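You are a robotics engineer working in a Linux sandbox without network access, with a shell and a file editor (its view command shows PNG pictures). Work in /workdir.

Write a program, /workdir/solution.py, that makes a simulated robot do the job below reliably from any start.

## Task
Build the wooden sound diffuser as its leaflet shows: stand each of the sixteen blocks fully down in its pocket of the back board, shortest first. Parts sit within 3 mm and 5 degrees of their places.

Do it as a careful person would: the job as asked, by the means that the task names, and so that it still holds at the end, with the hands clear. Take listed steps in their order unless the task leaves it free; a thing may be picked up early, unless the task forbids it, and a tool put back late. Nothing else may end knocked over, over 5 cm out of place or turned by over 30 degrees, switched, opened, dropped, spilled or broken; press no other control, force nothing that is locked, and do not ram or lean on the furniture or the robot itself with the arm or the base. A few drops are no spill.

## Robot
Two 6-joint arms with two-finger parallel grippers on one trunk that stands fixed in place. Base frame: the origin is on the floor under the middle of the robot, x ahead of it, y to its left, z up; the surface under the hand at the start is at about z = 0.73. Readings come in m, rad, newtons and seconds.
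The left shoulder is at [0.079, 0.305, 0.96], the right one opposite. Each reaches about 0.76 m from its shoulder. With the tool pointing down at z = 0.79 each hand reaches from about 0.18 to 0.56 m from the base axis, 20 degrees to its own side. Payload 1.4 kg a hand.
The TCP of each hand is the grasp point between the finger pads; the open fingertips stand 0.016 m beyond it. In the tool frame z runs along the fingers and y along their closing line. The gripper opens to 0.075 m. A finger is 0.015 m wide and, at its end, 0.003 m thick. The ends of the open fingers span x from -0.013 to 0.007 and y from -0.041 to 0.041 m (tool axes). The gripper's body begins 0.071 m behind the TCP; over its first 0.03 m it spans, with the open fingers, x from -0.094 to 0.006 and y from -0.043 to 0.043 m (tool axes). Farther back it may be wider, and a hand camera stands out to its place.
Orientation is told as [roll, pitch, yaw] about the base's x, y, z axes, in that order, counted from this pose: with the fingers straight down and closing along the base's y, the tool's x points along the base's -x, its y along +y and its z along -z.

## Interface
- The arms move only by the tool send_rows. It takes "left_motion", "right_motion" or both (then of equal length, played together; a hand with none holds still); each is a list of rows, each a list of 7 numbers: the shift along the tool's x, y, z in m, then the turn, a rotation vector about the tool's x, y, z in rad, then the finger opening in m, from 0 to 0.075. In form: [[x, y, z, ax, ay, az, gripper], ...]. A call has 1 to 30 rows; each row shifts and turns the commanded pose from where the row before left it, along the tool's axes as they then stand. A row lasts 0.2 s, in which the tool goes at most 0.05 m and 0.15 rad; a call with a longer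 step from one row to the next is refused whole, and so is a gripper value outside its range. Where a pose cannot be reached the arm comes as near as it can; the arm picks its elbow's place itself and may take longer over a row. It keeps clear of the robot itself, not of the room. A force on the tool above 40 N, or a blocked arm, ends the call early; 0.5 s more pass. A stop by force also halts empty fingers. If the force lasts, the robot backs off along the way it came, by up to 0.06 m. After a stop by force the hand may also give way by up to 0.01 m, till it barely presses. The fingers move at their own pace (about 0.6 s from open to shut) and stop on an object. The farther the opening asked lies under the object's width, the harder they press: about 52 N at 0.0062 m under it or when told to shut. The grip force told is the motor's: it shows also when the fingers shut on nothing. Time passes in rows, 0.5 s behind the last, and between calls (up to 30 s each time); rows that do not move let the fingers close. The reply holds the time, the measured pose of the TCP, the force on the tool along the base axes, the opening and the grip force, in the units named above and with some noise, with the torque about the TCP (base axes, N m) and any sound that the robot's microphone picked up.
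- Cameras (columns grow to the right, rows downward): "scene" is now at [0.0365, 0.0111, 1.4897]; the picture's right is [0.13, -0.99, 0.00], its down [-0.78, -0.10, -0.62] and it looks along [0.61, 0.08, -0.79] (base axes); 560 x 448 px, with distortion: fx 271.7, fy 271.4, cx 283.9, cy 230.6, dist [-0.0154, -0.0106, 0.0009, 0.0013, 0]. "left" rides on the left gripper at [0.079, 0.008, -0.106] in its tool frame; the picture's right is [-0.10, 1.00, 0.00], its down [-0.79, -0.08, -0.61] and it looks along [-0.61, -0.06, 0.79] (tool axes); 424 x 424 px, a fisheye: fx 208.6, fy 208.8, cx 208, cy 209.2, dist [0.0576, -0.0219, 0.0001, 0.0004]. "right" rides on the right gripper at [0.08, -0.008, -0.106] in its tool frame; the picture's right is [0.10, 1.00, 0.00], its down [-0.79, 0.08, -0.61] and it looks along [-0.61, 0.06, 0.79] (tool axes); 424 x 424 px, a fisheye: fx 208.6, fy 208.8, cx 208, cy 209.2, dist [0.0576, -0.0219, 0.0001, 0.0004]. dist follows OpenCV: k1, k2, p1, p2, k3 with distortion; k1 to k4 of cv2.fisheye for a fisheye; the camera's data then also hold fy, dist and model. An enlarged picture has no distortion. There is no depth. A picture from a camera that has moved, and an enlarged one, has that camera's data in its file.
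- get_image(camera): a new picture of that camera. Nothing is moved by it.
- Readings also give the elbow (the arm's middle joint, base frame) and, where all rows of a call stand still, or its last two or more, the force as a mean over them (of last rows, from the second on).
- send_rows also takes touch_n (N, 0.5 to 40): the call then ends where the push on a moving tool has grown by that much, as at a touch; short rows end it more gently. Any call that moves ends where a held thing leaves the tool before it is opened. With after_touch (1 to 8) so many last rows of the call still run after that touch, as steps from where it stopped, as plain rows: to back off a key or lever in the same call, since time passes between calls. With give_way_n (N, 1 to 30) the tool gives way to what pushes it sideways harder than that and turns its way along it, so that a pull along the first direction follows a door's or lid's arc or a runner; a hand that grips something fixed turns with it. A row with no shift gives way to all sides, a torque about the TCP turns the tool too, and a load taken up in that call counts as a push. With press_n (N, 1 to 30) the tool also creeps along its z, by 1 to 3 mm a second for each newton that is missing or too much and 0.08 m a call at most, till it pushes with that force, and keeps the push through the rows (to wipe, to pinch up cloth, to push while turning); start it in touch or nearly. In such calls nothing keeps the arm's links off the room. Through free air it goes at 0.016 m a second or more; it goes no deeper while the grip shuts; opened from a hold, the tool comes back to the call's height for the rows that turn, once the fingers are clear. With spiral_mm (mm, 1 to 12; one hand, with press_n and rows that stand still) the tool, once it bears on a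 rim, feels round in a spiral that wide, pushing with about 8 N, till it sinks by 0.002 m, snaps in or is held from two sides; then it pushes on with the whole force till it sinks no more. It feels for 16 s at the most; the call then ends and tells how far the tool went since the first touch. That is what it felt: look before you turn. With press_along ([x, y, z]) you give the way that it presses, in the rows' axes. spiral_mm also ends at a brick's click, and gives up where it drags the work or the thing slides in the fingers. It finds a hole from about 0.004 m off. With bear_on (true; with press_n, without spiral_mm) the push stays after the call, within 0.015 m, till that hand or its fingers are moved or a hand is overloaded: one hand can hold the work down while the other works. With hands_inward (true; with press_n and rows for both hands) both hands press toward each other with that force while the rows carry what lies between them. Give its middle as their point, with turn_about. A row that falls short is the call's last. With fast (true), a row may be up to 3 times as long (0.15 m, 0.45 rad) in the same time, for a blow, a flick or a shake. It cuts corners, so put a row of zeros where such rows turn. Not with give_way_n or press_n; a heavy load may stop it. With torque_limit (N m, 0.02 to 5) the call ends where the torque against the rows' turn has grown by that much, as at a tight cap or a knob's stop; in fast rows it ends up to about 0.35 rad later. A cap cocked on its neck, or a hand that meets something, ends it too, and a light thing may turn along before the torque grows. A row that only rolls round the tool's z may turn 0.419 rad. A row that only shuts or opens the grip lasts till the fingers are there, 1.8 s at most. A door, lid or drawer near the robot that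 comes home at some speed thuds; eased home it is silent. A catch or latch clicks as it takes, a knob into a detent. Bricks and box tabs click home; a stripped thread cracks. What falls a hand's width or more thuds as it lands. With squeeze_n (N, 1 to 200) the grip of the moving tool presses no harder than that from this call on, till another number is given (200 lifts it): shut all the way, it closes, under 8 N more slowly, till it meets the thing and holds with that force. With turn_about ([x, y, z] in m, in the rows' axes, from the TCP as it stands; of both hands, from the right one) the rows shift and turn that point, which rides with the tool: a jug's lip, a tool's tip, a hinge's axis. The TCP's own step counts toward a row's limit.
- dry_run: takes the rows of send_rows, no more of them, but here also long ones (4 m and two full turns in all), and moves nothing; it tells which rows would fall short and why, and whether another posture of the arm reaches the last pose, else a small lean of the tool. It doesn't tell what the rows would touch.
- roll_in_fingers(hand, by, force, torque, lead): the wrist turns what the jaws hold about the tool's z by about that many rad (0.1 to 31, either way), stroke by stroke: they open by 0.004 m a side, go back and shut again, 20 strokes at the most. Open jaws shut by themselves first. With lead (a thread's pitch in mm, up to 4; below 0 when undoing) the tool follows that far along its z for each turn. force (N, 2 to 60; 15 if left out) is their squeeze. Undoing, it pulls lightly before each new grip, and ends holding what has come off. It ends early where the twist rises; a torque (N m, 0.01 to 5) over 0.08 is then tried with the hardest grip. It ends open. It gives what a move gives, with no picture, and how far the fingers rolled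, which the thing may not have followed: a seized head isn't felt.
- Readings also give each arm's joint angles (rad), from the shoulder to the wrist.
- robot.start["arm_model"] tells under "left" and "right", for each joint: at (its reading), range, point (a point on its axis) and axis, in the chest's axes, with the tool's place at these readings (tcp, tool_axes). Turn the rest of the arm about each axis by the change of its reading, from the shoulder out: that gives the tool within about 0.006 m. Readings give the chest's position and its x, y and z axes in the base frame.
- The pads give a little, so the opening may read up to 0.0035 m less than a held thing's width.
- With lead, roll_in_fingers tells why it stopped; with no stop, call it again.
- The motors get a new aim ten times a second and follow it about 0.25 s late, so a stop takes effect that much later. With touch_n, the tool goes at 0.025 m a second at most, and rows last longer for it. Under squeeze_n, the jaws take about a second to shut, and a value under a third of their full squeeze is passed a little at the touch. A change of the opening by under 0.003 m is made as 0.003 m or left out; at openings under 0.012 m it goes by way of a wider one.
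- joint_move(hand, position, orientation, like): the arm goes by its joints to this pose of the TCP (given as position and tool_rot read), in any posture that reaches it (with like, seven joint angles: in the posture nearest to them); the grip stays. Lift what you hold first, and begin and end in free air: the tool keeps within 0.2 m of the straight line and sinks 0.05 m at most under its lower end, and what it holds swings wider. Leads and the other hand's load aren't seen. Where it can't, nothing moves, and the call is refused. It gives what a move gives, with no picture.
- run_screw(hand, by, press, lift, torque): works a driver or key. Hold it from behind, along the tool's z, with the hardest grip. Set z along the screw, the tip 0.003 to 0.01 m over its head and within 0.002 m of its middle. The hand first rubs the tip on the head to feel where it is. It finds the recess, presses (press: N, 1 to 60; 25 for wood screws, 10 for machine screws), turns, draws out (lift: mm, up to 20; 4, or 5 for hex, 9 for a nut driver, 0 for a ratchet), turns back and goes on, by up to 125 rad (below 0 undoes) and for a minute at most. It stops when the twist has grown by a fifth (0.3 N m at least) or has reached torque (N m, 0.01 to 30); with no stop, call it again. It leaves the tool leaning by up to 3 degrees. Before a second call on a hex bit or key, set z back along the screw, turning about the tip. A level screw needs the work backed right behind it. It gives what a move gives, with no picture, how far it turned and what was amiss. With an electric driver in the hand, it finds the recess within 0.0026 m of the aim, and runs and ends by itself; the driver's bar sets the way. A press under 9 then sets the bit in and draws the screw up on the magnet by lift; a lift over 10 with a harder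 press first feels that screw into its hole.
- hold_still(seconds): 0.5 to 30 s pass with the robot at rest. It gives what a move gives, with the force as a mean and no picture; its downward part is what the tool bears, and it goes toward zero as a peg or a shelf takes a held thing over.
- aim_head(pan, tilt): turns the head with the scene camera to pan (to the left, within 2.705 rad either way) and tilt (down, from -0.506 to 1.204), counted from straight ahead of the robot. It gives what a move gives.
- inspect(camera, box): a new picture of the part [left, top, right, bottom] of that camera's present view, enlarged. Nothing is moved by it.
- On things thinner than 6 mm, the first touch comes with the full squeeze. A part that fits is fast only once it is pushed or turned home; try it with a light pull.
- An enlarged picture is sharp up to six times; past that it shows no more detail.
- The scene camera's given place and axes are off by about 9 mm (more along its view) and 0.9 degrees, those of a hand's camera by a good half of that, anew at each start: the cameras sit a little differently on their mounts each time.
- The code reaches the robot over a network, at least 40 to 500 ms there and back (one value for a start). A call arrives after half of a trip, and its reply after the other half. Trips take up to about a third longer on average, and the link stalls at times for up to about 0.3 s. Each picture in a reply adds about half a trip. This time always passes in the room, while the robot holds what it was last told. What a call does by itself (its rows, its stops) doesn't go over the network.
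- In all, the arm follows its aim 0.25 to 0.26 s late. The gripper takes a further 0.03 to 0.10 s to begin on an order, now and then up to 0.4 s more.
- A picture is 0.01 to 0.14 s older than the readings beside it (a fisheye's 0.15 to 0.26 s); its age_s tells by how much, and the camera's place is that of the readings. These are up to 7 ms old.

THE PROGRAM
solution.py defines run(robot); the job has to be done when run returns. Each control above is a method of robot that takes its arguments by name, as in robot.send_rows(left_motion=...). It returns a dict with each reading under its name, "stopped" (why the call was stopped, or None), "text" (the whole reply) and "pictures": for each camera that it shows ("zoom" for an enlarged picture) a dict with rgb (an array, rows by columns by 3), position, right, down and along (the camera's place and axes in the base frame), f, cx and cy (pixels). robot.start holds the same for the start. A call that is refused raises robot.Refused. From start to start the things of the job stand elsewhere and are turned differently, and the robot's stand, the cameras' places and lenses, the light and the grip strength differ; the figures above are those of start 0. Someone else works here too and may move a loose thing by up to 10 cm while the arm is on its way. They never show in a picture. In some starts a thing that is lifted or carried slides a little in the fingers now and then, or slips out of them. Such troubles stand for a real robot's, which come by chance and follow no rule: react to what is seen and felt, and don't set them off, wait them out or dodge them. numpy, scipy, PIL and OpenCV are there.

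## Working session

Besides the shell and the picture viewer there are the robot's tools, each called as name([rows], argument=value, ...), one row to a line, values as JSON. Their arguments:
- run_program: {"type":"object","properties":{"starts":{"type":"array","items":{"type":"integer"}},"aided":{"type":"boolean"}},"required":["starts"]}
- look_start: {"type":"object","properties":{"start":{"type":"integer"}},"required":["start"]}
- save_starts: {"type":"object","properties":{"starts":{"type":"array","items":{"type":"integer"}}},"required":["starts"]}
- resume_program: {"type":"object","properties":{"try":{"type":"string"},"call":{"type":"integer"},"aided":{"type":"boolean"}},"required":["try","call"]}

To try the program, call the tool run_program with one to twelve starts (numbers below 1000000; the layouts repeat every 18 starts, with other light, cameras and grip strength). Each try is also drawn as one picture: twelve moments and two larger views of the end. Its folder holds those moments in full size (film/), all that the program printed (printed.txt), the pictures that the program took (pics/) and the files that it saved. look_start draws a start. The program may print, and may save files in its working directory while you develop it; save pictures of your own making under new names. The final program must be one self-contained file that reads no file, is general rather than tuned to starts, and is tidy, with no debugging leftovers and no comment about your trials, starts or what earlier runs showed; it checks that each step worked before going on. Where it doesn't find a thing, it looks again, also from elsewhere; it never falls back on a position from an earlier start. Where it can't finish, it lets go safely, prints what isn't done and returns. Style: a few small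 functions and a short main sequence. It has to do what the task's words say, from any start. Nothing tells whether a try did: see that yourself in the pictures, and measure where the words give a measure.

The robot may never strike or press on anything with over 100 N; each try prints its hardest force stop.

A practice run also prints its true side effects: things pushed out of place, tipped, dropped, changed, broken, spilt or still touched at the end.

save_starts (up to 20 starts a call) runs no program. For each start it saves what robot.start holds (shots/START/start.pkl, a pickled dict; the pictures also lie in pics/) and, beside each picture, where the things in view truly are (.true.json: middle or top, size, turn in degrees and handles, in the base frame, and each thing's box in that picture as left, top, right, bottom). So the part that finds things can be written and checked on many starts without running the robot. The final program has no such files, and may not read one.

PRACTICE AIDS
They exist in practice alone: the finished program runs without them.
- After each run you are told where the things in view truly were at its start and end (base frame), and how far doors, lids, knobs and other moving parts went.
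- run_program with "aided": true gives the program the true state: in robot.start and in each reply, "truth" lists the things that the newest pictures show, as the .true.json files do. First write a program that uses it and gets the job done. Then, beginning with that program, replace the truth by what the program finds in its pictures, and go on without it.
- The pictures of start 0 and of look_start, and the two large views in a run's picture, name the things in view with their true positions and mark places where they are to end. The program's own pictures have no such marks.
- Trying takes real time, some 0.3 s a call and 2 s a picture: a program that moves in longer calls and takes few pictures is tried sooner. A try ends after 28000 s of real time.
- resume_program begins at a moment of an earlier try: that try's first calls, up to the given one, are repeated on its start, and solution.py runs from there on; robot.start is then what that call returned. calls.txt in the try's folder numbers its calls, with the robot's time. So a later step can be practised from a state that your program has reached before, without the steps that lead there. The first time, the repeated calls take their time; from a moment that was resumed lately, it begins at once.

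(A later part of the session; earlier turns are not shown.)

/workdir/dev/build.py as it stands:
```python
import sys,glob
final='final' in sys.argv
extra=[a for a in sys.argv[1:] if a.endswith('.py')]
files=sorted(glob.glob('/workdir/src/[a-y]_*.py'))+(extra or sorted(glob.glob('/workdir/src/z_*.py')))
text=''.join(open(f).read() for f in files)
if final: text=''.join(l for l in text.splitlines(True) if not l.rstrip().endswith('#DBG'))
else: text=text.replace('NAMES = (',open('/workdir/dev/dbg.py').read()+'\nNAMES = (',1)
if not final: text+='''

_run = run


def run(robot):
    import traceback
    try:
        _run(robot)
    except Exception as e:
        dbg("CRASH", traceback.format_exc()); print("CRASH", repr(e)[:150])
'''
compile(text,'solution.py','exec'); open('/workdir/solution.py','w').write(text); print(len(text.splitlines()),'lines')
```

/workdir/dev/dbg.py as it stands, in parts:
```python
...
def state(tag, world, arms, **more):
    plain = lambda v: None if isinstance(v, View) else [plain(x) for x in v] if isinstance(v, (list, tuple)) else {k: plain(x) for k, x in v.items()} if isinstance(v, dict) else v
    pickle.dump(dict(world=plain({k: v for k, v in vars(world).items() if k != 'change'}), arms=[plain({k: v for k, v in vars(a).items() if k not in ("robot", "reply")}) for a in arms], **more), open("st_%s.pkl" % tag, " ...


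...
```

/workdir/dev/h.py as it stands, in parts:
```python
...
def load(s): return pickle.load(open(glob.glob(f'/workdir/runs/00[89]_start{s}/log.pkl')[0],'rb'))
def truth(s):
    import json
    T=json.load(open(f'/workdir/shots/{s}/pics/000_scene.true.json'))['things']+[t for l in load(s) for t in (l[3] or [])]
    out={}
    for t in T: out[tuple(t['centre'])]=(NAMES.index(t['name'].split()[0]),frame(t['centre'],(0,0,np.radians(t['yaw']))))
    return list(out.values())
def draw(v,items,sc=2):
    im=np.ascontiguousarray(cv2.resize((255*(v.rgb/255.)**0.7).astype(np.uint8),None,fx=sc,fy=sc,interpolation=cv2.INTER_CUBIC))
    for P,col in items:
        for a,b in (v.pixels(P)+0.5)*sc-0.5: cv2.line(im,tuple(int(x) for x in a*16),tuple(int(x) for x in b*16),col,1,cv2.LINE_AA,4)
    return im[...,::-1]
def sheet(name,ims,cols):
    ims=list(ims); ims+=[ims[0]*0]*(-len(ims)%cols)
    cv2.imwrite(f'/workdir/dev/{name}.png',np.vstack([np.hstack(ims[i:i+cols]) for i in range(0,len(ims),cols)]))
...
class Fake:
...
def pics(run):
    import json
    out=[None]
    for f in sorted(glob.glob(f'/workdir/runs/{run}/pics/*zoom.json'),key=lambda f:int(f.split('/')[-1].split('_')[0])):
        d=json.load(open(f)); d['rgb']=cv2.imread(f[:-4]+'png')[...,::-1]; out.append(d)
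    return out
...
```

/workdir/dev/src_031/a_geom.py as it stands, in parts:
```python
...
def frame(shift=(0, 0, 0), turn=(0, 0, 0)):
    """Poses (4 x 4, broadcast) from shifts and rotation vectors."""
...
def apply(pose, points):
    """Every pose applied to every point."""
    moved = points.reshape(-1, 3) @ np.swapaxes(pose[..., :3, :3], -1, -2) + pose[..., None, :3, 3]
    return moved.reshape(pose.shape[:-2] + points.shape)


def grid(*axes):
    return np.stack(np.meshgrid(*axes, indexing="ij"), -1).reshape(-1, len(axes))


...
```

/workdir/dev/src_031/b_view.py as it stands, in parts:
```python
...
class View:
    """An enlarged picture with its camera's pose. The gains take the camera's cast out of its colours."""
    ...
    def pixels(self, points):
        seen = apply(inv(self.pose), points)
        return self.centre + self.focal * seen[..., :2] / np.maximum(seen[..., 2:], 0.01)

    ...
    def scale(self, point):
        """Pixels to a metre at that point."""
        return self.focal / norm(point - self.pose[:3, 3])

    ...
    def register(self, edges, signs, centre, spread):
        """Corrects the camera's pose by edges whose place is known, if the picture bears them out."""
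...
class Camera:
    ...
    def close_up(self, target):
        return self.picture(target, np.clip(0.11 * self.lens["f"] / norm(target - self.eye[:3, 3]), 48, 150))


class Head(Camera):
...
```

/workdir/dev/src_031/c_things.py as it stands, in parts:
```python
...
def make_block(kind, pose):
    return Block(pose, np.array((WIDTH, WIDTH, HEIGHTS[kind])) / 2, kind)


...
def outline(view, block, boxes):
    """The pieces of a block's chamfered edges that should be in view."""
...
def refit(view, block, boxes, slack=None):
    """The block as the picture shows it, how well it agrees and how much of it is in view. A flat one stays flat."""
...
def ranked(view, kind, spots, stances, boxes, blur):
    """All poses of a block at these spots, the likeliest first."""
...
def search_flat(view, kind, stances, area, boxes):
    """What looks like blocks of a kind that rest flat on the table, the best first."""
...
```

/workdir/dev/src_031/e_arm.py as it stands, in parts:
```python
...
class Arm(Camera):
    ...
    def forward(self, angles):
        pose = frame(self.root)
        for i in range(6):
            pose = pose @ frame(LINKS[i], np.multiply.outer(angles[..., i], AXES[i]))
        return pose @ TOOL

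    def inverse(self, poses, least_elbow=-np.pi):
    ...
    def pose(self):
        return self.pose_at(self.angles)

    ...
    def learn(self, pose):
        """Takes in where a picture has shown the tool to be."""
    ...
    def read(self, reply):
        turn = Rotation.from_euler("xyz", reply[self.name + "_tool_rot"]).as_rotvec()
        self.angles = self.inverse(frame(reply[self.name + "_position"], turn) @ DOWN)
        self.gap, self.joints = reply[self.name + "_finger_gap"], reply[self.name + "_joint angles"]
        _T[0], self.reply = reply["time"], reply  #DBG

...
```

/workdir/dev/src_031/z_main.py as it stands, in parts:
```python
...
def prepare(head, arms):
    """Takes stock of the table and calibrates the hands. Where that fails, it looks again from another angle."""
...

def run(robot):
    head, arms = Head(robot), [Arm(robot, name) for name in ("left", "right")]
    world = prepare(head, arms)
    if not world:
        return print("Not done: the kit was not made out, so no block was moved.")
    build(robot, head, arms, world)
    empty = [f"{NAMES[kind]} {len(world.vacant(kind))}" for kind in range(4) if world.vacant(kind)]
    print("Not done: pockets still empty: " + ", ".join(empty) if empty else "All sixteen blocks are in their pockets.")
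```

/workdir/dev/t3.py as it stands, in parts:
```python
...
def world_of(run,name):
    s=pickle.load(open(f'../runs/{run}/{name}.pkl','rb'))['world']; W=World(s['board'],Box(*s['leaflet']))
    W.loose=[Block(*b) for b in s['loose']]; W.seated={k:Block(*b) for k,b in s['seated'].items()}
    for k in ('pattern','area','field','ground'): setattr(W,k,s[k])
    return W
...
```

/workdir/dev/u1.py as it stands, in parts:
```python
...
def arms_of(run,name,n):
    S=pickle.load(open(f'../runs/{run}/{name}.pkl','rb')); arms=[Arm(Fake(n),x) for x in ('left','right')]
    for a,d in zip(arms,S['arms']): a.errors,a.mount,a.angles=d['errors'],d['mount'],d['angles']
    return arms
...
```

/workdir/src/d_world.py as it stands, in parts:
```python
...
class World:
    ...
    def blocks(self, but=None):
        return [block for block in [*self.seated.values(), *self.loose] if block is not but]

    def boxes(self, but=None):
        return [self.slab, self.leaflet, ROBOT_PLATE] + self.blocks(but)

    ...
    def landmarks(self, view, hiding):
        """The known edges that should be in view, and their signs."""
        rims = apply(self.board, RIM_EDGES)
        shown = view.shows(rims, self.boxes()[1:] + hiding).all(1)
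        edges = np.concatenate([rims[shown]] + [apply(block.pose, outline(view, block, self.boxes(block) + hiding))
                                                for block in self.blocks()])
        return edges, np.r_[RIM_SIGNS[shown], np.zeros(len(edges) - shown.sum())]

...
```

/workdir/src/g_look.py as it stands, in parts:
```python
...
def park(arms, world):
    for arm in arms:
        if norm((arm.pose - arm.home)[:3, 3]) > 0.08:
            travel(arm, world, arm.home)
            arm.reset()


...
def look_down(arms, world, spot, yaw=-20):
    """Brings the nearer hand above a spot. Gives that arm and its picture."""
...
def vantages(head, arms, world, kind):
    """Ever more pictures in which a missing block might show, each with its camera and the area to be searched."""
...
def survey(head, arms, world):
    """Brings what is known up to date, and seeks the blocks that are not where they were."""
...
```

View /workdir/dev/z.png

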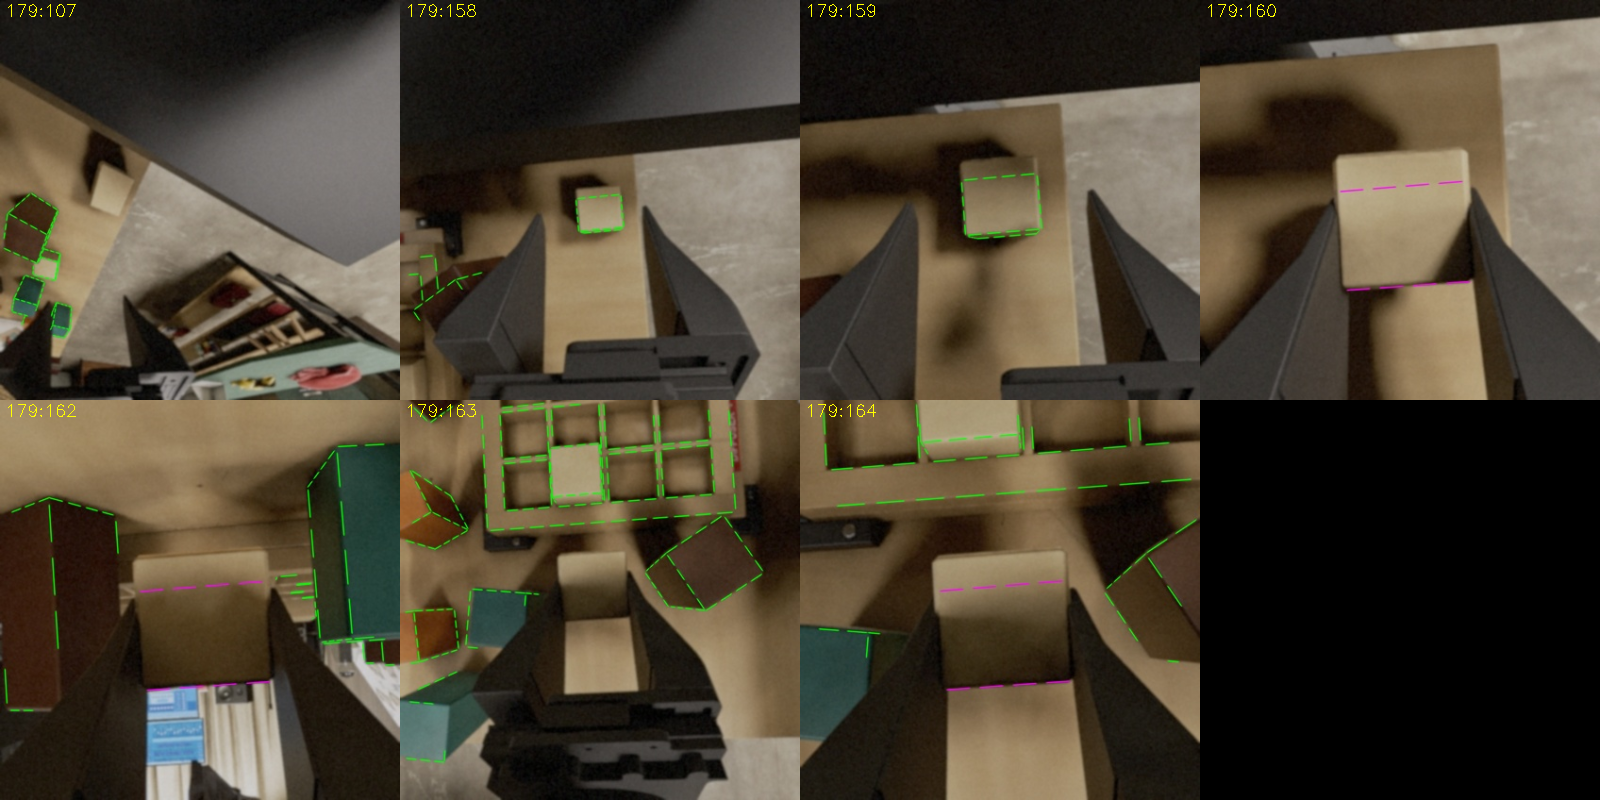

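```bash
cd /workdir/dev; cat > v1.py <<'E'
from h import *
from t3 import world_of
from u1 import arms_of
def reg(run,P,n,W,arm,m):
    """pose of picture n (registered on picture m, same arm pose)"""
    A=Arm(Fake(0),arm.name); S=pickle.load(open(f'../runs/{run}/st_m162.pkl','rb'))['arms'][arm.name=='right']
    nominal=inv(A.forward(A.angles))@View(A.lens).pose
    arm.angles=arm.inverse(View(P[m]).pose@inv(nominal)); arm.gap=.075
    w=View(P[m],S['gains']); w.pose=arm.eye; ok=w.register(*W.landmarks(w,arm.boxes()),np.array((.25,.15,TABLE)),0.015)
    v=View(P[n],S['gains']); v.pose=w.pose; arm.learn(w.pose@inv(arm.mount)); return v,w.score
run='033_start179'; P=pics(run); W=world_of(run,'st_m162'); arm=arms_of(run,'st_m162',17)[0]
TC=pickle.load(open('truecam.pkl','rb')); D=W.board@inv(frame((*TC[17][1][:2,3],RIM)))
T=[make_block(k,D@M) for k,M in truth(17)]; b=[x for x in T if x.kind==0 and x.pose[0,3]<.21][0]; print(b.pose[:3,3])
W.seated={}; W.loose=[x for x in T if x is not b]; ims=[]
for n,m in ((26,25),(48,47),(108,107),(158,158),(159,159)):
    v,sc=reg(run,P,n,W,arm,m); boxes=W.boxes()+arm.boxes(); area=b.pose[:2,3,None]+(-.02,.02)
    f=refit(v,b,boxes); print(n,'reg %.2f'%sc,'true-start %.2f %.2f %.2f'%f[1:],(f.block.pose-b.pose)[:3,3]*1e3)
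    for name,st in (('up',UPRIGHT),('ly',LYING)):
        rise=abs(st[0,2,:3])@b.half; s=np.linspace(-.015,.015,11)
        poses=ranked(v,0,grid(s+b.pose[0,3],s+b.pose[1,3],[TABLE+rise]),st,[],.002)
        g=max((refit(v,b._replace(pose=p),boxes) for p in poses[:6]),key=score_of); print('    ',name,'%.2f %.2f %.2f'%g[1:],(g.block.pose-b.pose)[:3,3]*1e3)
    E_=outline(v,f.block,boxes); _,ag=v.fit(E_,f.block.pose,np.full(6,1e-5),.002); Ew=apply(f.block.pose,E_)
    im=draw(v,[(Ew[ag],(0,255,0)),(Ew[~ag],(255,0,0))],2); c=(v.pixels(b.pose[:3,3])*2).astype(int); r=int(.05*v.scale(b.pose[:3,3])*2*1.3)
    ims.append(cv2.resize(cv2.getRectSubPix(np.ascontiguousarray(im),(2*r,2*r),tuple(map(float,c))),(380,380)))
sheet('z',ims,5)
E
python v1.py
```

```text
[0.198 0.215 0.745]
26 reg 0.74 true-start 0.49 1.00 0.49 [-0.663  1.324 -0.   ]
     up 0.59 1.00 0.59 [-2.993  1.49  -0.   ]
     ly 0.62 1.00 0.62 [-8.524  0.095  5.   ]
48 reg 0.78 true-start 0.49 1.00 0.49 [-1.486  2.499 -0.   ]
     up 0.62 1.00 0.62 [-2.903  2.421 -0.   ]
     ly 0.64 1.00 0.64 [-4.299 -3.405  5.   ]
108 reg 0.69 true-start 0.64 1.00 0.64 [-0.934  2.52  -0.   ]
     up 0.72 1.00 0.72 [-1.686  2.373 -0.   ]
     ly 0.64 1.00 0.64 [-3.275 -3.248  5.   ]Traceback (most recent call last):
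  File "/workdir/dev/v1.py", line 16, in <module>
    v,sc=reg(run,P,n,W,arm,m); boxes=W.boxes()+arm.boxes(); area=b.pose[:2,3,None]+(-.02,.02)
         ~~~^^^^^^^^^^^^^^^^^
  File "/workdir/dev/v1.py", line 10, in reg
    v=View(P[n],S['gains']); v.pose=w.pose; arm.learn(w.pose@inv(arm.mount)); return v,w.score
                                                                                       ^^^^^^^
AttributeError: 'View' object has no attribute 'score'. Did you mean: 'scale'?
```

View /workdir/dev/z.png

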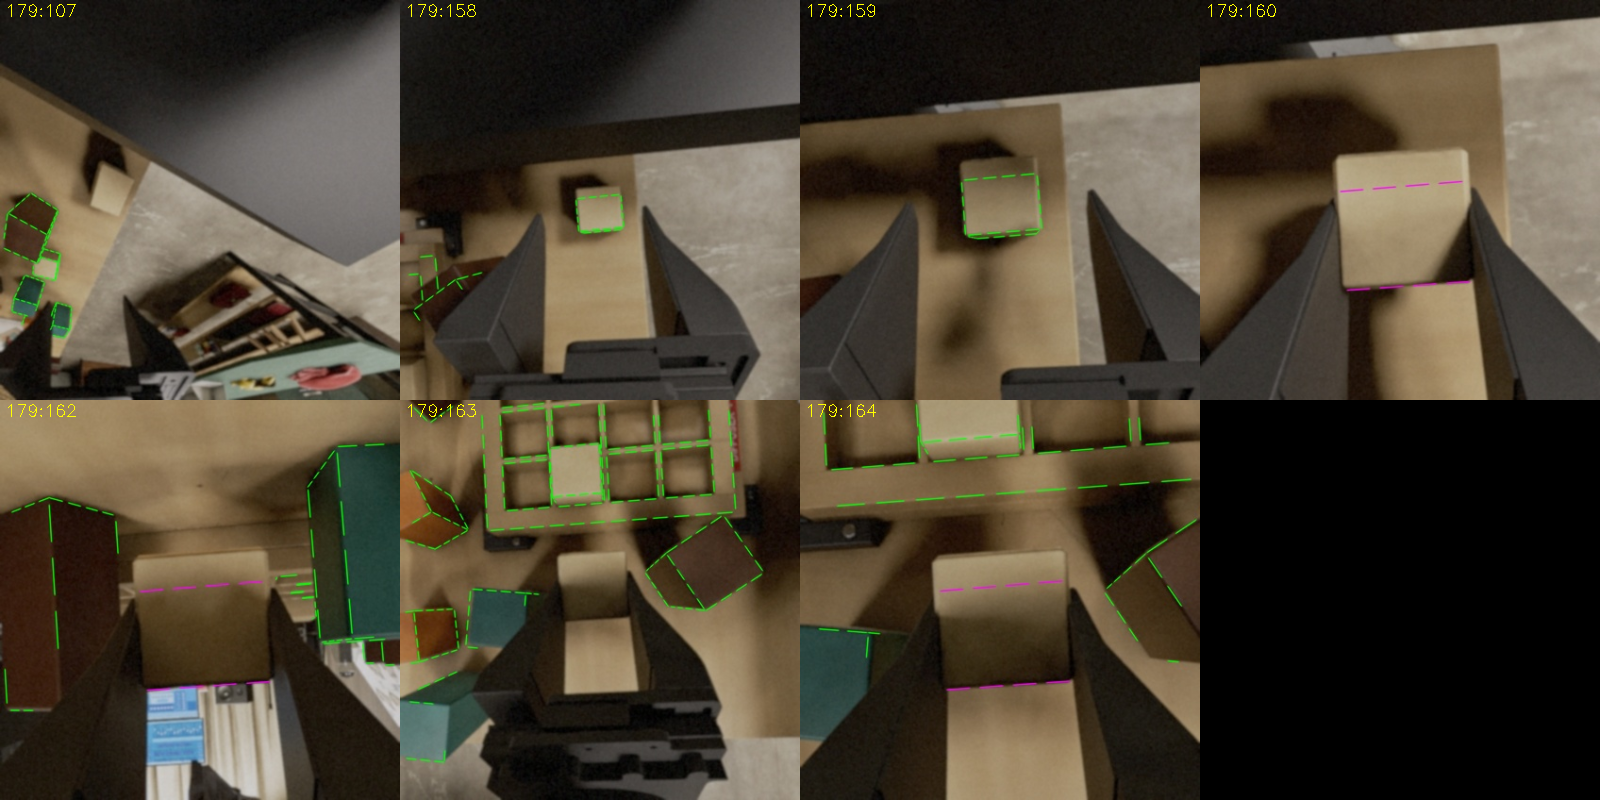

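```bash
cd /workdir/dev; sed -i 's/return v,w.score/return v,getattr(w,"score",0)/' v1.py; python v1.py | tail -6
```

```text
158 reg 0.00 true-start 0.48 0.88 0.48 [-5.266  1.131 -0.   ]
     up 0.65 0.88 0.65 [-12.761   5.941  -0.   ]
     ly 0.77 0.88 0.77 [-7.546  6.266  5.   ]
159 reg 0.00 true-start 0.52 0.88 0.52 [-2.186  4.79  -0.   ]
     up 0.71 0.88 0.71 [-11.666   4.549  -0.   ]
     ly 0.81 0.88 0.81 [-6.368  4.931  5.   ]
```

View /workdir/dev/z.png

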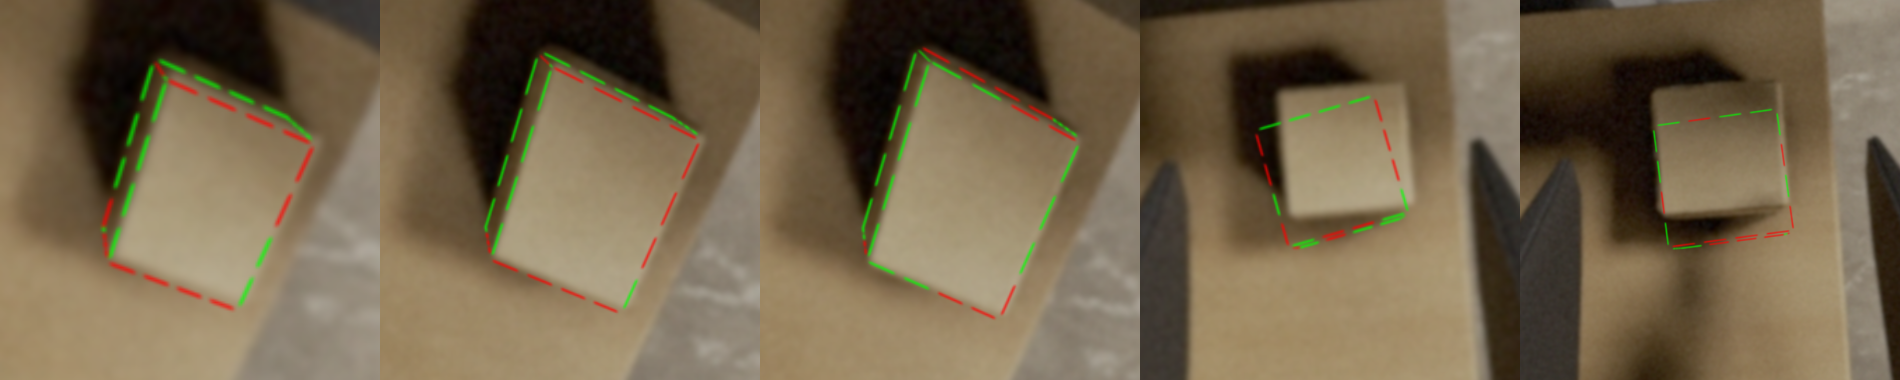

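```bash
cd /workdir
python - <<'E'
s=open('src/z_main.py').read()
s=s[:s.index('def run(robot):')]+'''def run(robot):
    head, arms = Head(robot), [Arm(robot, name) for name in ("left", "right")]
    world = prepare(head, arms)
    world.mapped = True
    survey(head, arms, world)
    out = []

    def store(tag, block, first=None):
        arm, wide = look_down(arms, world, block.pose[:3, 3], 25)
        v = arm.close_up(block.pose[:3, 3])
        out.append(dict(tag=tag, block=tuple(block), n=v.n, pose=v.pose, gains=arm.gains, reg=wide.score, first=first,
                        hand=[tuple(b) for b in arm.boxes()]))

    for block in [b for b in world.loose if b.kind < 2]:
        store("true", block)
    world.counted, world.earlier = False, []
    park(arms, world)
    for camera, view, area in vantages(head, arms, world, 0):
        boxes = world.boxes() + camera.boxes()
        fits = [fit for stances in (UPRIGHT, LYING) for fit in search_flat(view, 0, stances, area, boxes)]
        for fit in sorted(fits, key=score_of, reverse=True)[:2]:
            store("phantom", fit.block, fit.score)
    park(arms, world)
    state("end", world, arms, views=out)
'''
open('dev/z_ex13.py','w').write(s)
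E
python dev/build.py dev/z_ex13.py
```

```text
1692 lines
```

run_program(starts=[305,323,341,292,303,288,289,290,294], aided=true)

```text
start 305: the program ran to its end; ended at 266 s after 162 calls; force stops 0; side effects: none; picture: runs/034_start305/film.png
truly, at the start (base frame, m): pale diffuser block middle [0.409, -0.206, 0.745], turned -84.0 degrees; pale diffuser block middle [0.329, 0.153, 0.745], turned -179.0 degrees; pale diffuser block middle [0.199, 0.214, 0.745], turned 0.0 degrees; pale diffuser block middle [0.49, -0.33, 0.745], turned 74.0 degrees; orange diffuser block middle [0.483, 0.036, 0.755], turned -155.0 degrees; orange diffuser block middle [0.255, -0.32, 0.755], turned 63.0 degrees; orange diffuser block middle [0.491, -0.26, 0.755], turned -137.0 degrees; orange diffuser block middle [0.493, 0.143, 0.755], turned 96.0 degrees; teal diffuser block middle [0.397, 0.13, 0.765], turned -98.0 degrees; teal diffuser block middle [0.356, -0.294, 0.765], turned 34.0 degrees; teal diffuser block middle [0.26, -0.235, 0.765], turned -5.0 degrees; teal diffuser block middle [0.456, 0.204, 0.765], turned -7.0 degrees; dark diffuser block middle [0.338, -0.215, 0.775], turned -96.0 degrees; dark diffuser block middle [0.483, -0.091, 0.775], turned 120.0 degrees; dark diffuser block middle [0.259, 0.134, 0.775], turned 170.0 degrees; dark diffuser block middle [0.483, -0.163, 0.775], turned -65.0 degrees
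truly, at the end (base frame, m): pale diffuser block middle [0.409, -0.206, 0.745], turned -84.0 degrees; pale diffuser block middle [0.329, 0.153, 0.745], turned -179.0 degrees; pale diffuser block middle [0.199, 0.214, 0.745], turned 0.0 degrees; pale diffuser block middle [0.49, -0.33, 0.745], turned 74.0 degrees; orange diffuser block middle [0.483, 0.036, 0.755], turned -155.0 degrees; orange diffuser block middle [0.255, -0.32, 0.755], turned 63.0 degrees; orange diffuser block middle [0.491, -0.26, 0.755], turned -137.0 degrees; orange diffuser block middle [0.493, 0.143, 0.755], turned 96.0 degrees; teal diffuser block middle [0.397, 0.13, 0.765], turned -98.0 degrees; teal diffuser block middle [0.356, -0.294, 0.765], turned 34.0 degrees; teal diffuser block middle [0.26, -0.235, 0.765], turned -5.0 degrees; teal diffuser block middle [0.456, 0.204, 0.765], turned -7.0 degrees; dark diffuser block middle [0.338, -0.215, 0.775], turned -96.0 degrees; dark diffuser block middle [0.483, -0.091, 0.775], turned 120.0 degrees; dark diffuser block middle [0.259, 0.134, 0.775], turned 170.0 degrees; dark diffuser block middle [0.483, -0.163, 0.775], turned -65.0 degrees

start 323: the program ran to its end; ended at 232 s after 137 calls; force stops 0; side effects: none; picture: runs/034_start323/film.png
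truly, at the start (base frame, m): pale diffuser block middle [0.409, -0.206, 0.745], turned -84.0 degrees; pale diffuser block middle [0.329, 0.153, 0.745], turned -179.0 degrees; pale diffuser block middle [0.199, 0.214, 0.745], turned 0.0 degrees; pale diffuser block middle [0.49, -0.33, 0.745], turned 74.0 degrees; orange diffuser block middle [0.483, 0.036, 0.755], turned -155.0 degrees; orange diffuser block middle [0.255, -0.32, 0.755], turned 63.0 degrees; orange diffuser block middle [0.491, -0.26, 0.755], turned -137.0 degrees; orange diffuser block middle [0.493, 0.143, 0.755], turned 96.0 degrees; teal diffuser block middle [0.397, 0.13, 0.765], turned -98.0 degrees; teal diffuser block middle [0.356, -0.294, 0.765], turned 34.0 degrees; teal diffuser block middle [0.26, -0.235, 0.765], turned -5.0 degrees; teal diffuser block middle [0.456, 0.204, 0.765], turned -7.0 degrees; dark diffuser block middle [0.338, -0.215, 0.775], turned -96.0 degrees; dark diffuser block middle [0.483, -0.091, 0.775], turned 120.0 degrees; dark diffuser block middle [0.259, 0.134, 0.775], turned 170.0 degrees; dark diffuser block middle [0.483, -0.163, 0.775], turned -65.0 degrees
truly, at the end (base frame, m): pale diffuser block middle [0.409, -0.206, 0.745], turned -84.0 degrees; pale diffuser block middle [0.329, 0.153, 0.745], turned -179.0 degrees; pale diffuser block middle [0.199, 0.214, 0.745], turned 0.0 degrees; pale diffuser block middle [0.49, -0.33, 0.745], turned 74.0 degrees; orange diffuser block middle [0.483, 0.036, 0.755], turned -155.0 degrees; orange diffuser block middle [0.255, -0.32, 0.755], turned 63.0 degrees; orange diffuser block middle [0.491, -0.26, 0.755], turned -137.0 degrees; orange diffuser block middle [0.493, 0.143, 0.755], turned 96.0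 degrees; teal diffuser block middle [0.397, 0.13, 0.765], turned -98.0 degrees; teal diffuser block middle [0.356, -0.294, 0.765], turned 34.0 degrees; teal diffuser block middle [0.26, -0.235, 0.765], turned -5.0 degrees; teal diffuser block middle [0.456, 0.204, 0.765], turned -7.0 degrees; dark diffuser block middle [0.338, -0.215, 0.775], turned -96.0 degrees; dark diffuser block middle [0.483, -0.091, 0.775], turned 120.0 degrees; dark diffuser block middle [0.259, 0.134, 0.775], turned 170.0 degrees; dark diffuser block middle [0.483, -0.163, 0.775], turned -65.0 degrees

start 341: the program ran to its end; ended at 245 s after 153 calls; force stops 0; side effects: none; picture: runs/034_start341/film.png
truly, at the start (base frame, m): pale diffuser block middle [0.409, -0.206, 0.745], turned -84.0 degrees; pale diffuser block middle [0.329, 0.153, 0.745], turned -179.0 degrees; pale diffuser block middle [0.199, 0.214, 0.745], turned 0.0 degrees; pale diffuser block middle [0.49, -0.33, 0.745], turned 74.0 degrees; orange diffuser block middle [0.483, 0.036, 0.755], turned -155.0 degrees; orange diffuser block middle [0.255, -0.321, 0.755], turned 63.0 degrees; orange diffuser block middle [0.491, -0.26, 0.755], turned -137.0 degrees; orange diffuser block middle [0.493, 0.143, 0.755], turned 96.0 degrees; teal diffuser block middle [0.397, 0.13, 0.765], turned -98.0 degrees; teal diffuser block middle [0.356, -0.294, 0.765], turned 34.0 degrees; teal diffuser block middle [0.26, -0.235, 0.765], turned -5.0 degrees; teal diffuser block middle [0.456, 0.204, 0.765], turned -7.0 degrees; dark diffuser block middle [0.338, -0.216, 0.775], turned -96.0 degrees; dark diffuser block middle [0.483, -0.092, 0.775], turned 120.0 degrees; dark diffuser block middle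 [0.259, 0.134, 0.775], turned 170.0 degrees; dark diffuser block middle [0.483, -0.163, 0.775], turned -65.0 degrees
truly, at the end (base frame, m): pale diffuser block middle [0.409, -0.206, 0.745], turned -84.0 degrees; pale diffuser block middle [0.329, 0.153, 0.745], turned -179.0 degrees; pale diffuser block middle [0.199, 0.214, 0.745], turned 0.0 degrees; pale diffuser block middle [0.49, -0.33, 0.745], turned 74.0 degrees; orange diffuser block middle [0.483, 0.036, 0.755], turned -155.0 degrees; orange diffuser block middle [0.255, -0.321, 0.755], turned 63.0 degrees; orange diffuser block middle [0.491, -0.26, 0.755], turned -137.0 degrees; orange diffuser block middle [0.493, 0.143, 0.755], turned 96.0 degrees; teal diffuser block middle [0.397, 0.13, 0.765], turned -98.0 degrees; teal diffuser block middle [0.356, -0.294, 0.765], turned 34.0 degrees; teal diffuser block middle [0.26, -0.235, 0.765], turned -5.0 degrees; teal diffuser block middle [0.456, 0.204, 0.765], turned -7.0 degrees; dark diffuser block middle [0.338, -0.216, 0.775], turned -96.0 degrees; dark diffuser block middle [0.483, -0.092, 0.775], turned 120.0 degrees; dark diffuser block middle [0.259, 0.134, 0.775], turned 170.0 degrees; dark diffuser block middle [0.483, -0.163, 0.775], turned -65.0 degrees

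start 292: the program ran to its end; ended at 258 s after 162 calls; force stops 0; side effects: none; picture: runs/034_start292/film.png
truly, at the start (base frame, m): pale diffuser block middle [0.344, -0.193, 0.745], turned -12.0 degrees; pale diffuser block middle [0.474, 0.177, 0.745], turned 137.0 degrees; pale diffuser block middle [0.315, 0.114, 0.745], turned -38.0 degrees; pale diffuser block middle [0.476, -0.212, 0.745], turned -31.0 degrees; orange diffuser block middle [0.383, 0.12, 0.755], turned -91.0 degrees; orange diffuser block middle [0.182, -0.228, 0.755], turned -156.0 degrees; orange diffuser block middle [0.185, -0.373, 0.755], turned 0.0 degrees; orange diffuser block middle [0.488, 0.011, 0.755], turned -90.0 degrees; teal diffuser block middle [0.477, -0.085, 0.765], turned 156.0 degrees; teal diffuser block middle [0.504, -0.301, 0.765], turned 82.0 degrees; teal diffuser block middle [0.253, -0.206, 0.765], turned -138.0 degrees; teal diffuser block middle [0.477, 0.094, 0.765], turned 132.0 degrees; dark diffuser block middle [0.248, -0.331, 0.775], turned 111.0 degrees; dark diffuser block middle [0.387, 0.185, 0.775], turned -88.0 degrees; dark diffuser block middle [0.234, 0.143, 0.775], turned -19.0 degrees; dark diffuser block middle [0.411, -0.264, 0.775], turned -179.0 degrees
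truly, at the end (base frame, m): pale diffuser block middle [0.344, -0.193, 0.745], turned -12.0 degrees; pale diffuser block middle [0.474, 0.177, 0.745], turned 137.0 degrees; pale diffuser block middle [0.315, 0.114, 0.745], turned -38.0 degrees; pale diffuser block middle [0.476, -0.212, 0.745], turned -31.0 degrees; orange diffuser block middle [0.383, 0.12, 0.755], turned -91.0 degrees; orange diffuser block middle [0.182, -0.228, 0.755], turned -156.0 degrees; orange diffuser block middle [0.185, -0.373, 0.755], turned 0.0 degrees; orange diffuser block middle [0.488, 0.011, 0.755], turned -90.0 degrees; teal diffuser block middle [0.477, -0.085, 0.765], turned 156.0 degrees; teal diffuser block middle [0.504, -0.301, 0.765], turned 82.0 degrees; teal diffuser block middle [0.253, -0.206, 0.765], turned -138.0 degrees; teal diffuser block middle [0.477, 0.094, 0.765], turned 132.0 degrees; dark diffuser block middle [0.248, -0.331, 0.775], turned 111.0 degrees; dark diffuser block middle [0.387, 0.185, 0.775], turned -88.0 degrees; dark diffuser block middle [0.234, 0.143, 0.775], turned -19.0 degrees; dark diffuser block middle [0.411, -0.264, 0.775], turned -179.0 degrees

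start 303: the program ran to its end; ended at 274 s after 154 calls; force stops 0; side effects: none; picture: runs/034_start303/film.png
truly, at the start (base frame, m): pale diffuser block middle [0.352, -0.144, 0.745], turned -82.0 degrees; pale diffuser block middle [0.359, 0.25, 0.745], turned -34.0 degrees; pale diffuser block middle [0.284, 0.226, 0.745], turned 117.0 degrees; pale diffuser block middle [0.233, -0.171, 0.745], turned 3.0 degrees; orange diffuser block middle [0.49, 0.244, 0.755], turned 33.0 degrees; orange diffuser block middle [0.386, -0.233, 0.755], turned 136.0 degrees; orange diffuser block middle [0.189, -0.258, 0.755], turned -10.0 degrees; orange diffuser block middle [0.473, 0.004, 0.755], turned 140.0 degrees; teal diffuser block middle [0.412, 0.169, 0.765], turned -30.0 degrees; teal diffuser block middle [0.491, -0.108, 0.765], turned 155.0 degrees; teal diffuser block middle [0.29, -0.227, 0.765], turned 87.0 degrees; teal diffuser block middle [0.491, 0.125, 0.765], turned 155.0 degrees; dark diffuser block middle [0.479, -0.189, 0.775], turned 49.0 degrees; dark diffuser block middle [0.333, 0.156, 0.775], turned 133.0 degrees; dark diffuser block middle [0.197, 0.182, 0.775], turned -25.0 degrees; dark diffuser block middle [0.482, -0.277, 0.775], turned 142.0 degrees
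truly, at the end (base frame, m): pale diffuser block middle [0.352, -0.144, 0.745], turned -82.0 degrees; pale diffuser block middle [0.359, 0.25, 0.745], turned -34.0 degrees; pale diffuser block middle [0.284, 0.226, 0.745], turned 117.0 degrees; pale diffuser block middle [0.233, -0.171, 0.745], turned 3.0 degrees; orange diffuser block middle [0.49, 0.244, 0.755], turned 33.0 degrees; orange diffuser block middle [0.386, -0.233, 0.755], turned 136.0 degrees; orange diffuser block middle [0.189, -0.258, 0.755], turned -10.0 degrees; orange diffuser block middle [0.473, 0.004, 0.755], turned 140.0 degrees; teal diffuser block middle [0.412, 0.169, 0.765], turned -30.0 degrees; teal diffuser block middle [0.491, -0.108, 0.765], turned 155.0 degrees; teal diffuser block middle [0.29, -0.227, 0.765], turned 87.0 degrees; teal diffuser block middle [0.491, 0.125, 0.765], turned 155.0 degrees; dark diffuser block middle [0.479, -0.189, 0.775], turned 49.0 degrees; dark diffuser block middle [0.333, 0.156, 0.775], turned 133.0 degrees; dark diffuser block middle [0.197, 0.182, 0.775], turned -25.0 degrees; dark diffuser block middle [0.482, -0.277, 0.775], turned 142.0 degrees

start 288: the program ran to its end; ended at 225 s after 138 calls; force stops 0; side effects: none; picture: runs/034_start288/film.png
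truly, at the start (base frame, m): pale diffuser block middle [0.551, -0.213, 0.745], turned 97.0 degrees; pale diffuser block middle [0.586, -0.146, 0.745], turned -133.0 degrees; pale diffuser block middle [0.306, 0.13, 0.745], turned -100.0 degrees; pale diffuser block middle [0.592, -0.324, 0.745], turned 144.0 degrees; orange diffuser block middle [0.592, 0.196, 0.755], turned 45.0 degrees; orange diffuser block middle [0.454, -0.336, 0.755], turned 69.0 degrees; orange diffuser block middle [0.293, -0.2, 0.755], turned 63.0 degrees; orange diffuser block middle [0.327, 0.224, 0.755], turned -81.0 degrees; teal diffuser block middle [0.488, 0.133, 0.765], turned -56.0 degrees; teal diffuser block middle [0.46, -0.266, 0.765], turned -25.0 degrees; teal diffuser block middle [0.319, -0.296, 0.765], turned 146.0 degrees; teal diffuser block middle [0.494, 0.214, 0.765], turned 100.0 degrees; dark diffuser block middle [0.376, -0.213, 0.775], turned -95.0 degrees; dark diffuser block middle [0.562, 0.122, 0.775], turned -144.0 degrees; dark diffuser block middle [0.378, 0.118, 0.775], turned 22.0 degrees; dark diffuser block middle [0.574, 0.005, 0.775], turned -111.0 degrees
truly, at the end (base frame, m): pale diffuser block middle [0.551, -0.213, 0.745], turned 97.0 degrees; pale diffuser block middle [0.586, -0.146, 0.745], turned -133.0 degrees; pale diffuser block middle [0.306, 0.13, 0.745], turned -100.0 degrees; pale diffuser block middle [0.592, -0.324, 0.745], turned 144.0 degrees; orange diffuser block middle [0.592, 0.196, 0.755], turned 45.0 degrees; orange diffuser block middle [0.454, -0.336, 0.755], turned 69.0 degrees; orange diffuser block middle [0.293, -0.2, 0.755], turned 63.0 degrees; orange diffuser block middle [0.327, 0.224, 0.755], turned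 -81.0 degrees; teal diffuser block middle [0.488, 0.133, 0.765], turned -56.0 degrees; teal diffuser block middle [0.46, -0.266, 0.765], turned -25.0 degrees; teal diffuser block middle [0.319, -0.296, 0.765], turned 146.0 degrees; teal diffuser block middle [0.494, 0.214, 0.765], turned 100.0 degrees; dark diffuser block middle [0.376, -0.213, 0.775], turned -95.0 degrees; dark diffuser block middle [0.562, 0.122, 0.775], turned -144.0 degrees; dark diffuser block middle [0.378, 0.118, 0.775], turned 22.0 degrees; dark diffuser block middle [0.574, 0.005, 0.775], turned -111.0 degrees

start 289: the program ran to its end; ended at 229 s after 137 calls; force stops 0; side effects: none; picture: runs/034_start289/film.png
truly, at the start (base frame, m): pale diffuser block middle [0.568, -0.334, 0.745], turned 166.0 degrees; pale diffuser block middle [0.431, 0.109, 0.745], turned -92.0 degrees; pale diffuser block middle [0.412, 0.19, 0.745], turned 89.0 degrees; pale diffuser block middle [0.594, -0.21, 0.745], turned -98.0 degrees; orange diffuser block middle [0.592, 0.147, 0.755], turned -146.0 degrees; orange diffuser block middle [0.304, -0.29, 0.755], turned -137.0 degrees; orange diffuser block middle [0.519, -0.205, 0.755], turned 3.0 degrees; orange diffuser block middle [0.588, 0.033, 0.755], turned -59.0 degrees; teal diffuser block middle [0.456, -0.235, 0.765], turned -161.0 degrees; teal diffuser block middle [0.379, -0.21, 0.765], turned 20.0 degrees; teal diffuser block middle [0.293, -0.212, 0.765], turned -73.0 degrees; teal diffuser block middle [0.302, 0.122, 0.765], turned 1.0 degrees; dark diffuser block middle [0.422, -0.32, 0.775], turned 14.0 degrees; dark diffuser block middle [0.362, 0.126, 0.775], turned 78.0 degrees; dark diffuser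 block middle [0.493, 0.133, 0.775], turned 8.0 degrees; dark diffuser block middle [0.567, -0.086, 0.775], turned -100.0 degrees
truly, at the end (base frame, m): pale diffuser block middle [0.568, -0.334, 0.745], turned 166.0 degrees; pale diffuser block middle [0.431, 0.109, 0.745], turned -92.0 degrees; pale diffuser block middle [0.412, 0.19, 0.745], turned 89.0 degrees; pale diffuser block middle [0.594, -0.21, 0.745], turned -98.0 degrees; orange diffuser block middle [0.592, 0.147, 0.755], turned -146.0 degrees; orange diffuser block middle [0.304, -0.29, 0.755], turned -137.0 degrees; orange diffuser block middle [0.519, -0.205, 0.755], turned 3.0 degrees; orange diffuser block middle [0.588, 0.033, 0.755], turned -59.0 degrees; teal diffuser block middle [0.456, -0.235, 0.765], turned -161.0 degrees; teal diffuser block middle [0.379, -0.21, 0.765], turned 20.0 degrees; teal diffuser block middle [0.293, -0.212, 0.765], turned -73.0 degrees; teal diffuser block middle [0.302, 0.122, 0.765], turned 1.0 degrees; dark diffuser block middle [0.422, -0.32, 0.775], turned 14.0 degrees; dark diffuser block middle [0.362, 0.126, 0.775], turned 78.0 degrees; dark diffuser block middle [0.493, 0.133, 0.775], turned 8.0 degrees; dark diffuser block middle [0.567, -0.086, 0.775], turned -100.0 degrees

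start 290: the program ran to its end; ended at 247 s after 131 calls; force stops 0; side effects: none; picture: runs/034_start290/film.png
truly, at the start (base frame, m): pale diffuser block middle [0.576, -0.211, 0.745], turned 51.0 degrees; pale diffuser block middle [0.398, 0.113, 0.745], turned 101.0 degrees; pale diffuser block middle [0.587, 0.103, 0.745], turned -160.0 degrees; pale diffuser block middle [0.59, -0.318, 0.745], turned -164.0 degrees; orange diffuser block middle [0.476, 0.185, 0.755], turned -71.0 degrees; orange diffuser block middle [0.462, -0.213, 0.755], turned 164.0 degrees; orange diffuser block middle [0.326, -0.32, 0.755], turned 143.0 degrees; orange diffuser block middle [0.374, 0.205, 0.755], turned 32.0 degrees; teal diffuser block middle [0.581, 0.0, 0.765], turned 51.0 degrees; teal diffuser block middle [0.378, -0.228, 0.765], turned 175.0 degrees; teal diffuser block middle [0.298, -0.247, 0.765], turned -53.0 degrees; teal diffuser block middle [0.503, 0.112, 0.765], turned 3.0 degrees; dark diffuser block middle [0.429, -0.311, 0.775], turned -15.0 degrees; dark diffuser block middle [0.275, 0.12, 0.775], turned -173.0 degrees; dark diffuser block middle [0.266, 0.194, 0.775], turned 179.0 degrees; dark diffuser block middle [0.585, -0.085, 0.775], turned -91.0 degrees
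truly, at the end (base frame, m): pale diffuser block middle [0.576, -0.211, 0.745], turned 51.0 degrees; pale diffuser block middle [0.398, 0.113, 0.745], turned 101.0 degrees; pale diffuser block middle [0.587, 0.103, 0.745], turned -160.0 degrees; pale diffuser block middle [0.59, -0.318, 0.745], turned -164.0 degrees; orange diffuser block middle [0.476, 0.185, 0.755], turned -71.0 degrees; orange diffuser block middle [0.462, -0.213, 0.755], turned 164.0 degrees; orange diffuser block middle [0.326, -0.32, 0.755], turned 143.0 degrees; orange diffuser block middle [0.374, 0.205, 0.755], turned 32.0 degrees; teal diffuser block middle [0.581, 0.0, 0.765], turned 51.0 degrees; teal diffuser block middle [0.378, -0.228, 0.765], turned 175.0 degrees; teal diffuser block middle [0.298, -0.247, 0.765], turned -53.0 degrees; teal diffuser block middle [0.503, 0.112, 0.765], turned 3.0 degrees; dark diffuser block middle [0.429, -0.311, 0.775], turned -15.0 degrees; dark diffuser block middle [0.275, 0.12, 0.775], turned -173.0 degrees; dark diffuser block middle [0.266, 0.194, 0.775], turned 179.0 degrees; dark diffuser block middle [0.585, -0.085, 0.775], turned -91.0 degrees

start 294: the program ran to its end; ended at 221 s after 118 calls; force stops 0; side effects: none; picture: runs/034_start294/film.png
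truly, at the start (base frame, m): pale diffuser block middle [0.45, -0.273, 0.745], turned -147.0 degrees; pale diffuser block middle [0.469, 0.2, 0.745], turned -80.0 degrees; pale diffuser block middle [0.283, 0.118, 0.745], turned 66.0 degrees; pale diffuser block middle [0.372, -0.305, 0.745], turned -65.0 degrees; orange diffuser block middle [0.307, 0.186, 0.755], turned 5.0 degrees; orange diffuser block middle [0.358, -0.208, 0.755], turned -90.0 degrees; orange diffuser block middle [0.241, -0.206, 0.755], turned 5.0 degrees; orange diffuser block middle [0.501, 0.12, 0.755], turned -126.0 degrees; teal diffuser block middle [0.537, 0.203, 0.765], turned 98.0 degrees; teal diffuser block middle [0.226, -0.295, 0.765], turned -60.0 degrees; teal diffuser block middle [0.297, -0.277, 0.765], turned 112.0 degrees; teal diffuser block middle [0.52, 0.002, 0.765], turned 22.0 degrees; dark diffuser block middle [0.465, -0.193, 0.775], turned 111.0 degrees; dark diffuser block middle [0.378, 0.193, 0.775], turned 26.0 degrees; dark diffuser block middle [0.428, 0.129, 0.775], turned 171.0 degrees; dark diffuser block middle [0.529, -0.275, 0.775], turned 56.0 degrees
truly, at the end (base frame, m): pale diffuser block middle [0.45, -0.273, 0.745], turned -147.0 degrees; pale diffuser block middle [0.469, 0.2, 0.745], turned -80.0 degrees; pale diffuser block middle [0.283, 0.118, 0.745], turned 66.0 degrees; pale diffuser block middle [0.372, -0.305, 0.745], turned -65.0 degrees; orange diffuser block middle [0.307, 0.186, 0.755], turned 5.0 degrees; orange diffuser block middle [0.358, -0.208, 0.755], turned -90.0 degrees; orange diffuser block middle [0.241, -0.206, 0.755], turned 5.0 degrees; orange diffuser block middle [0.501, 0.12, 0.755], turned -126.0 degrees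; teal diffuser block middle [0.537, 0.203, 0.765], turned 98.0 degrees; teal diffuser block middle [0.226, -0.295, 0.765], turned -60.0 degrees; teal diffuser block middle [0.297, -0.277, 0.765], turned 112.0 degrees; teal diffuser block middle [0.52, 0.002, 0.765], turned 22.0 degrees; dark diffuser block middle [0.465, -0.193, 0.775], turned 111.0 degrees; dark diffuser block middle [0.378, 0.193, 0.775], turned 26.0 degrees; dark diffuser block middle [0.428, 0.129, 0.775], turned 171.0 degrees; dark diffuser block middle [0.529, -0.275, 0.775], turned 56.0 degrees
```

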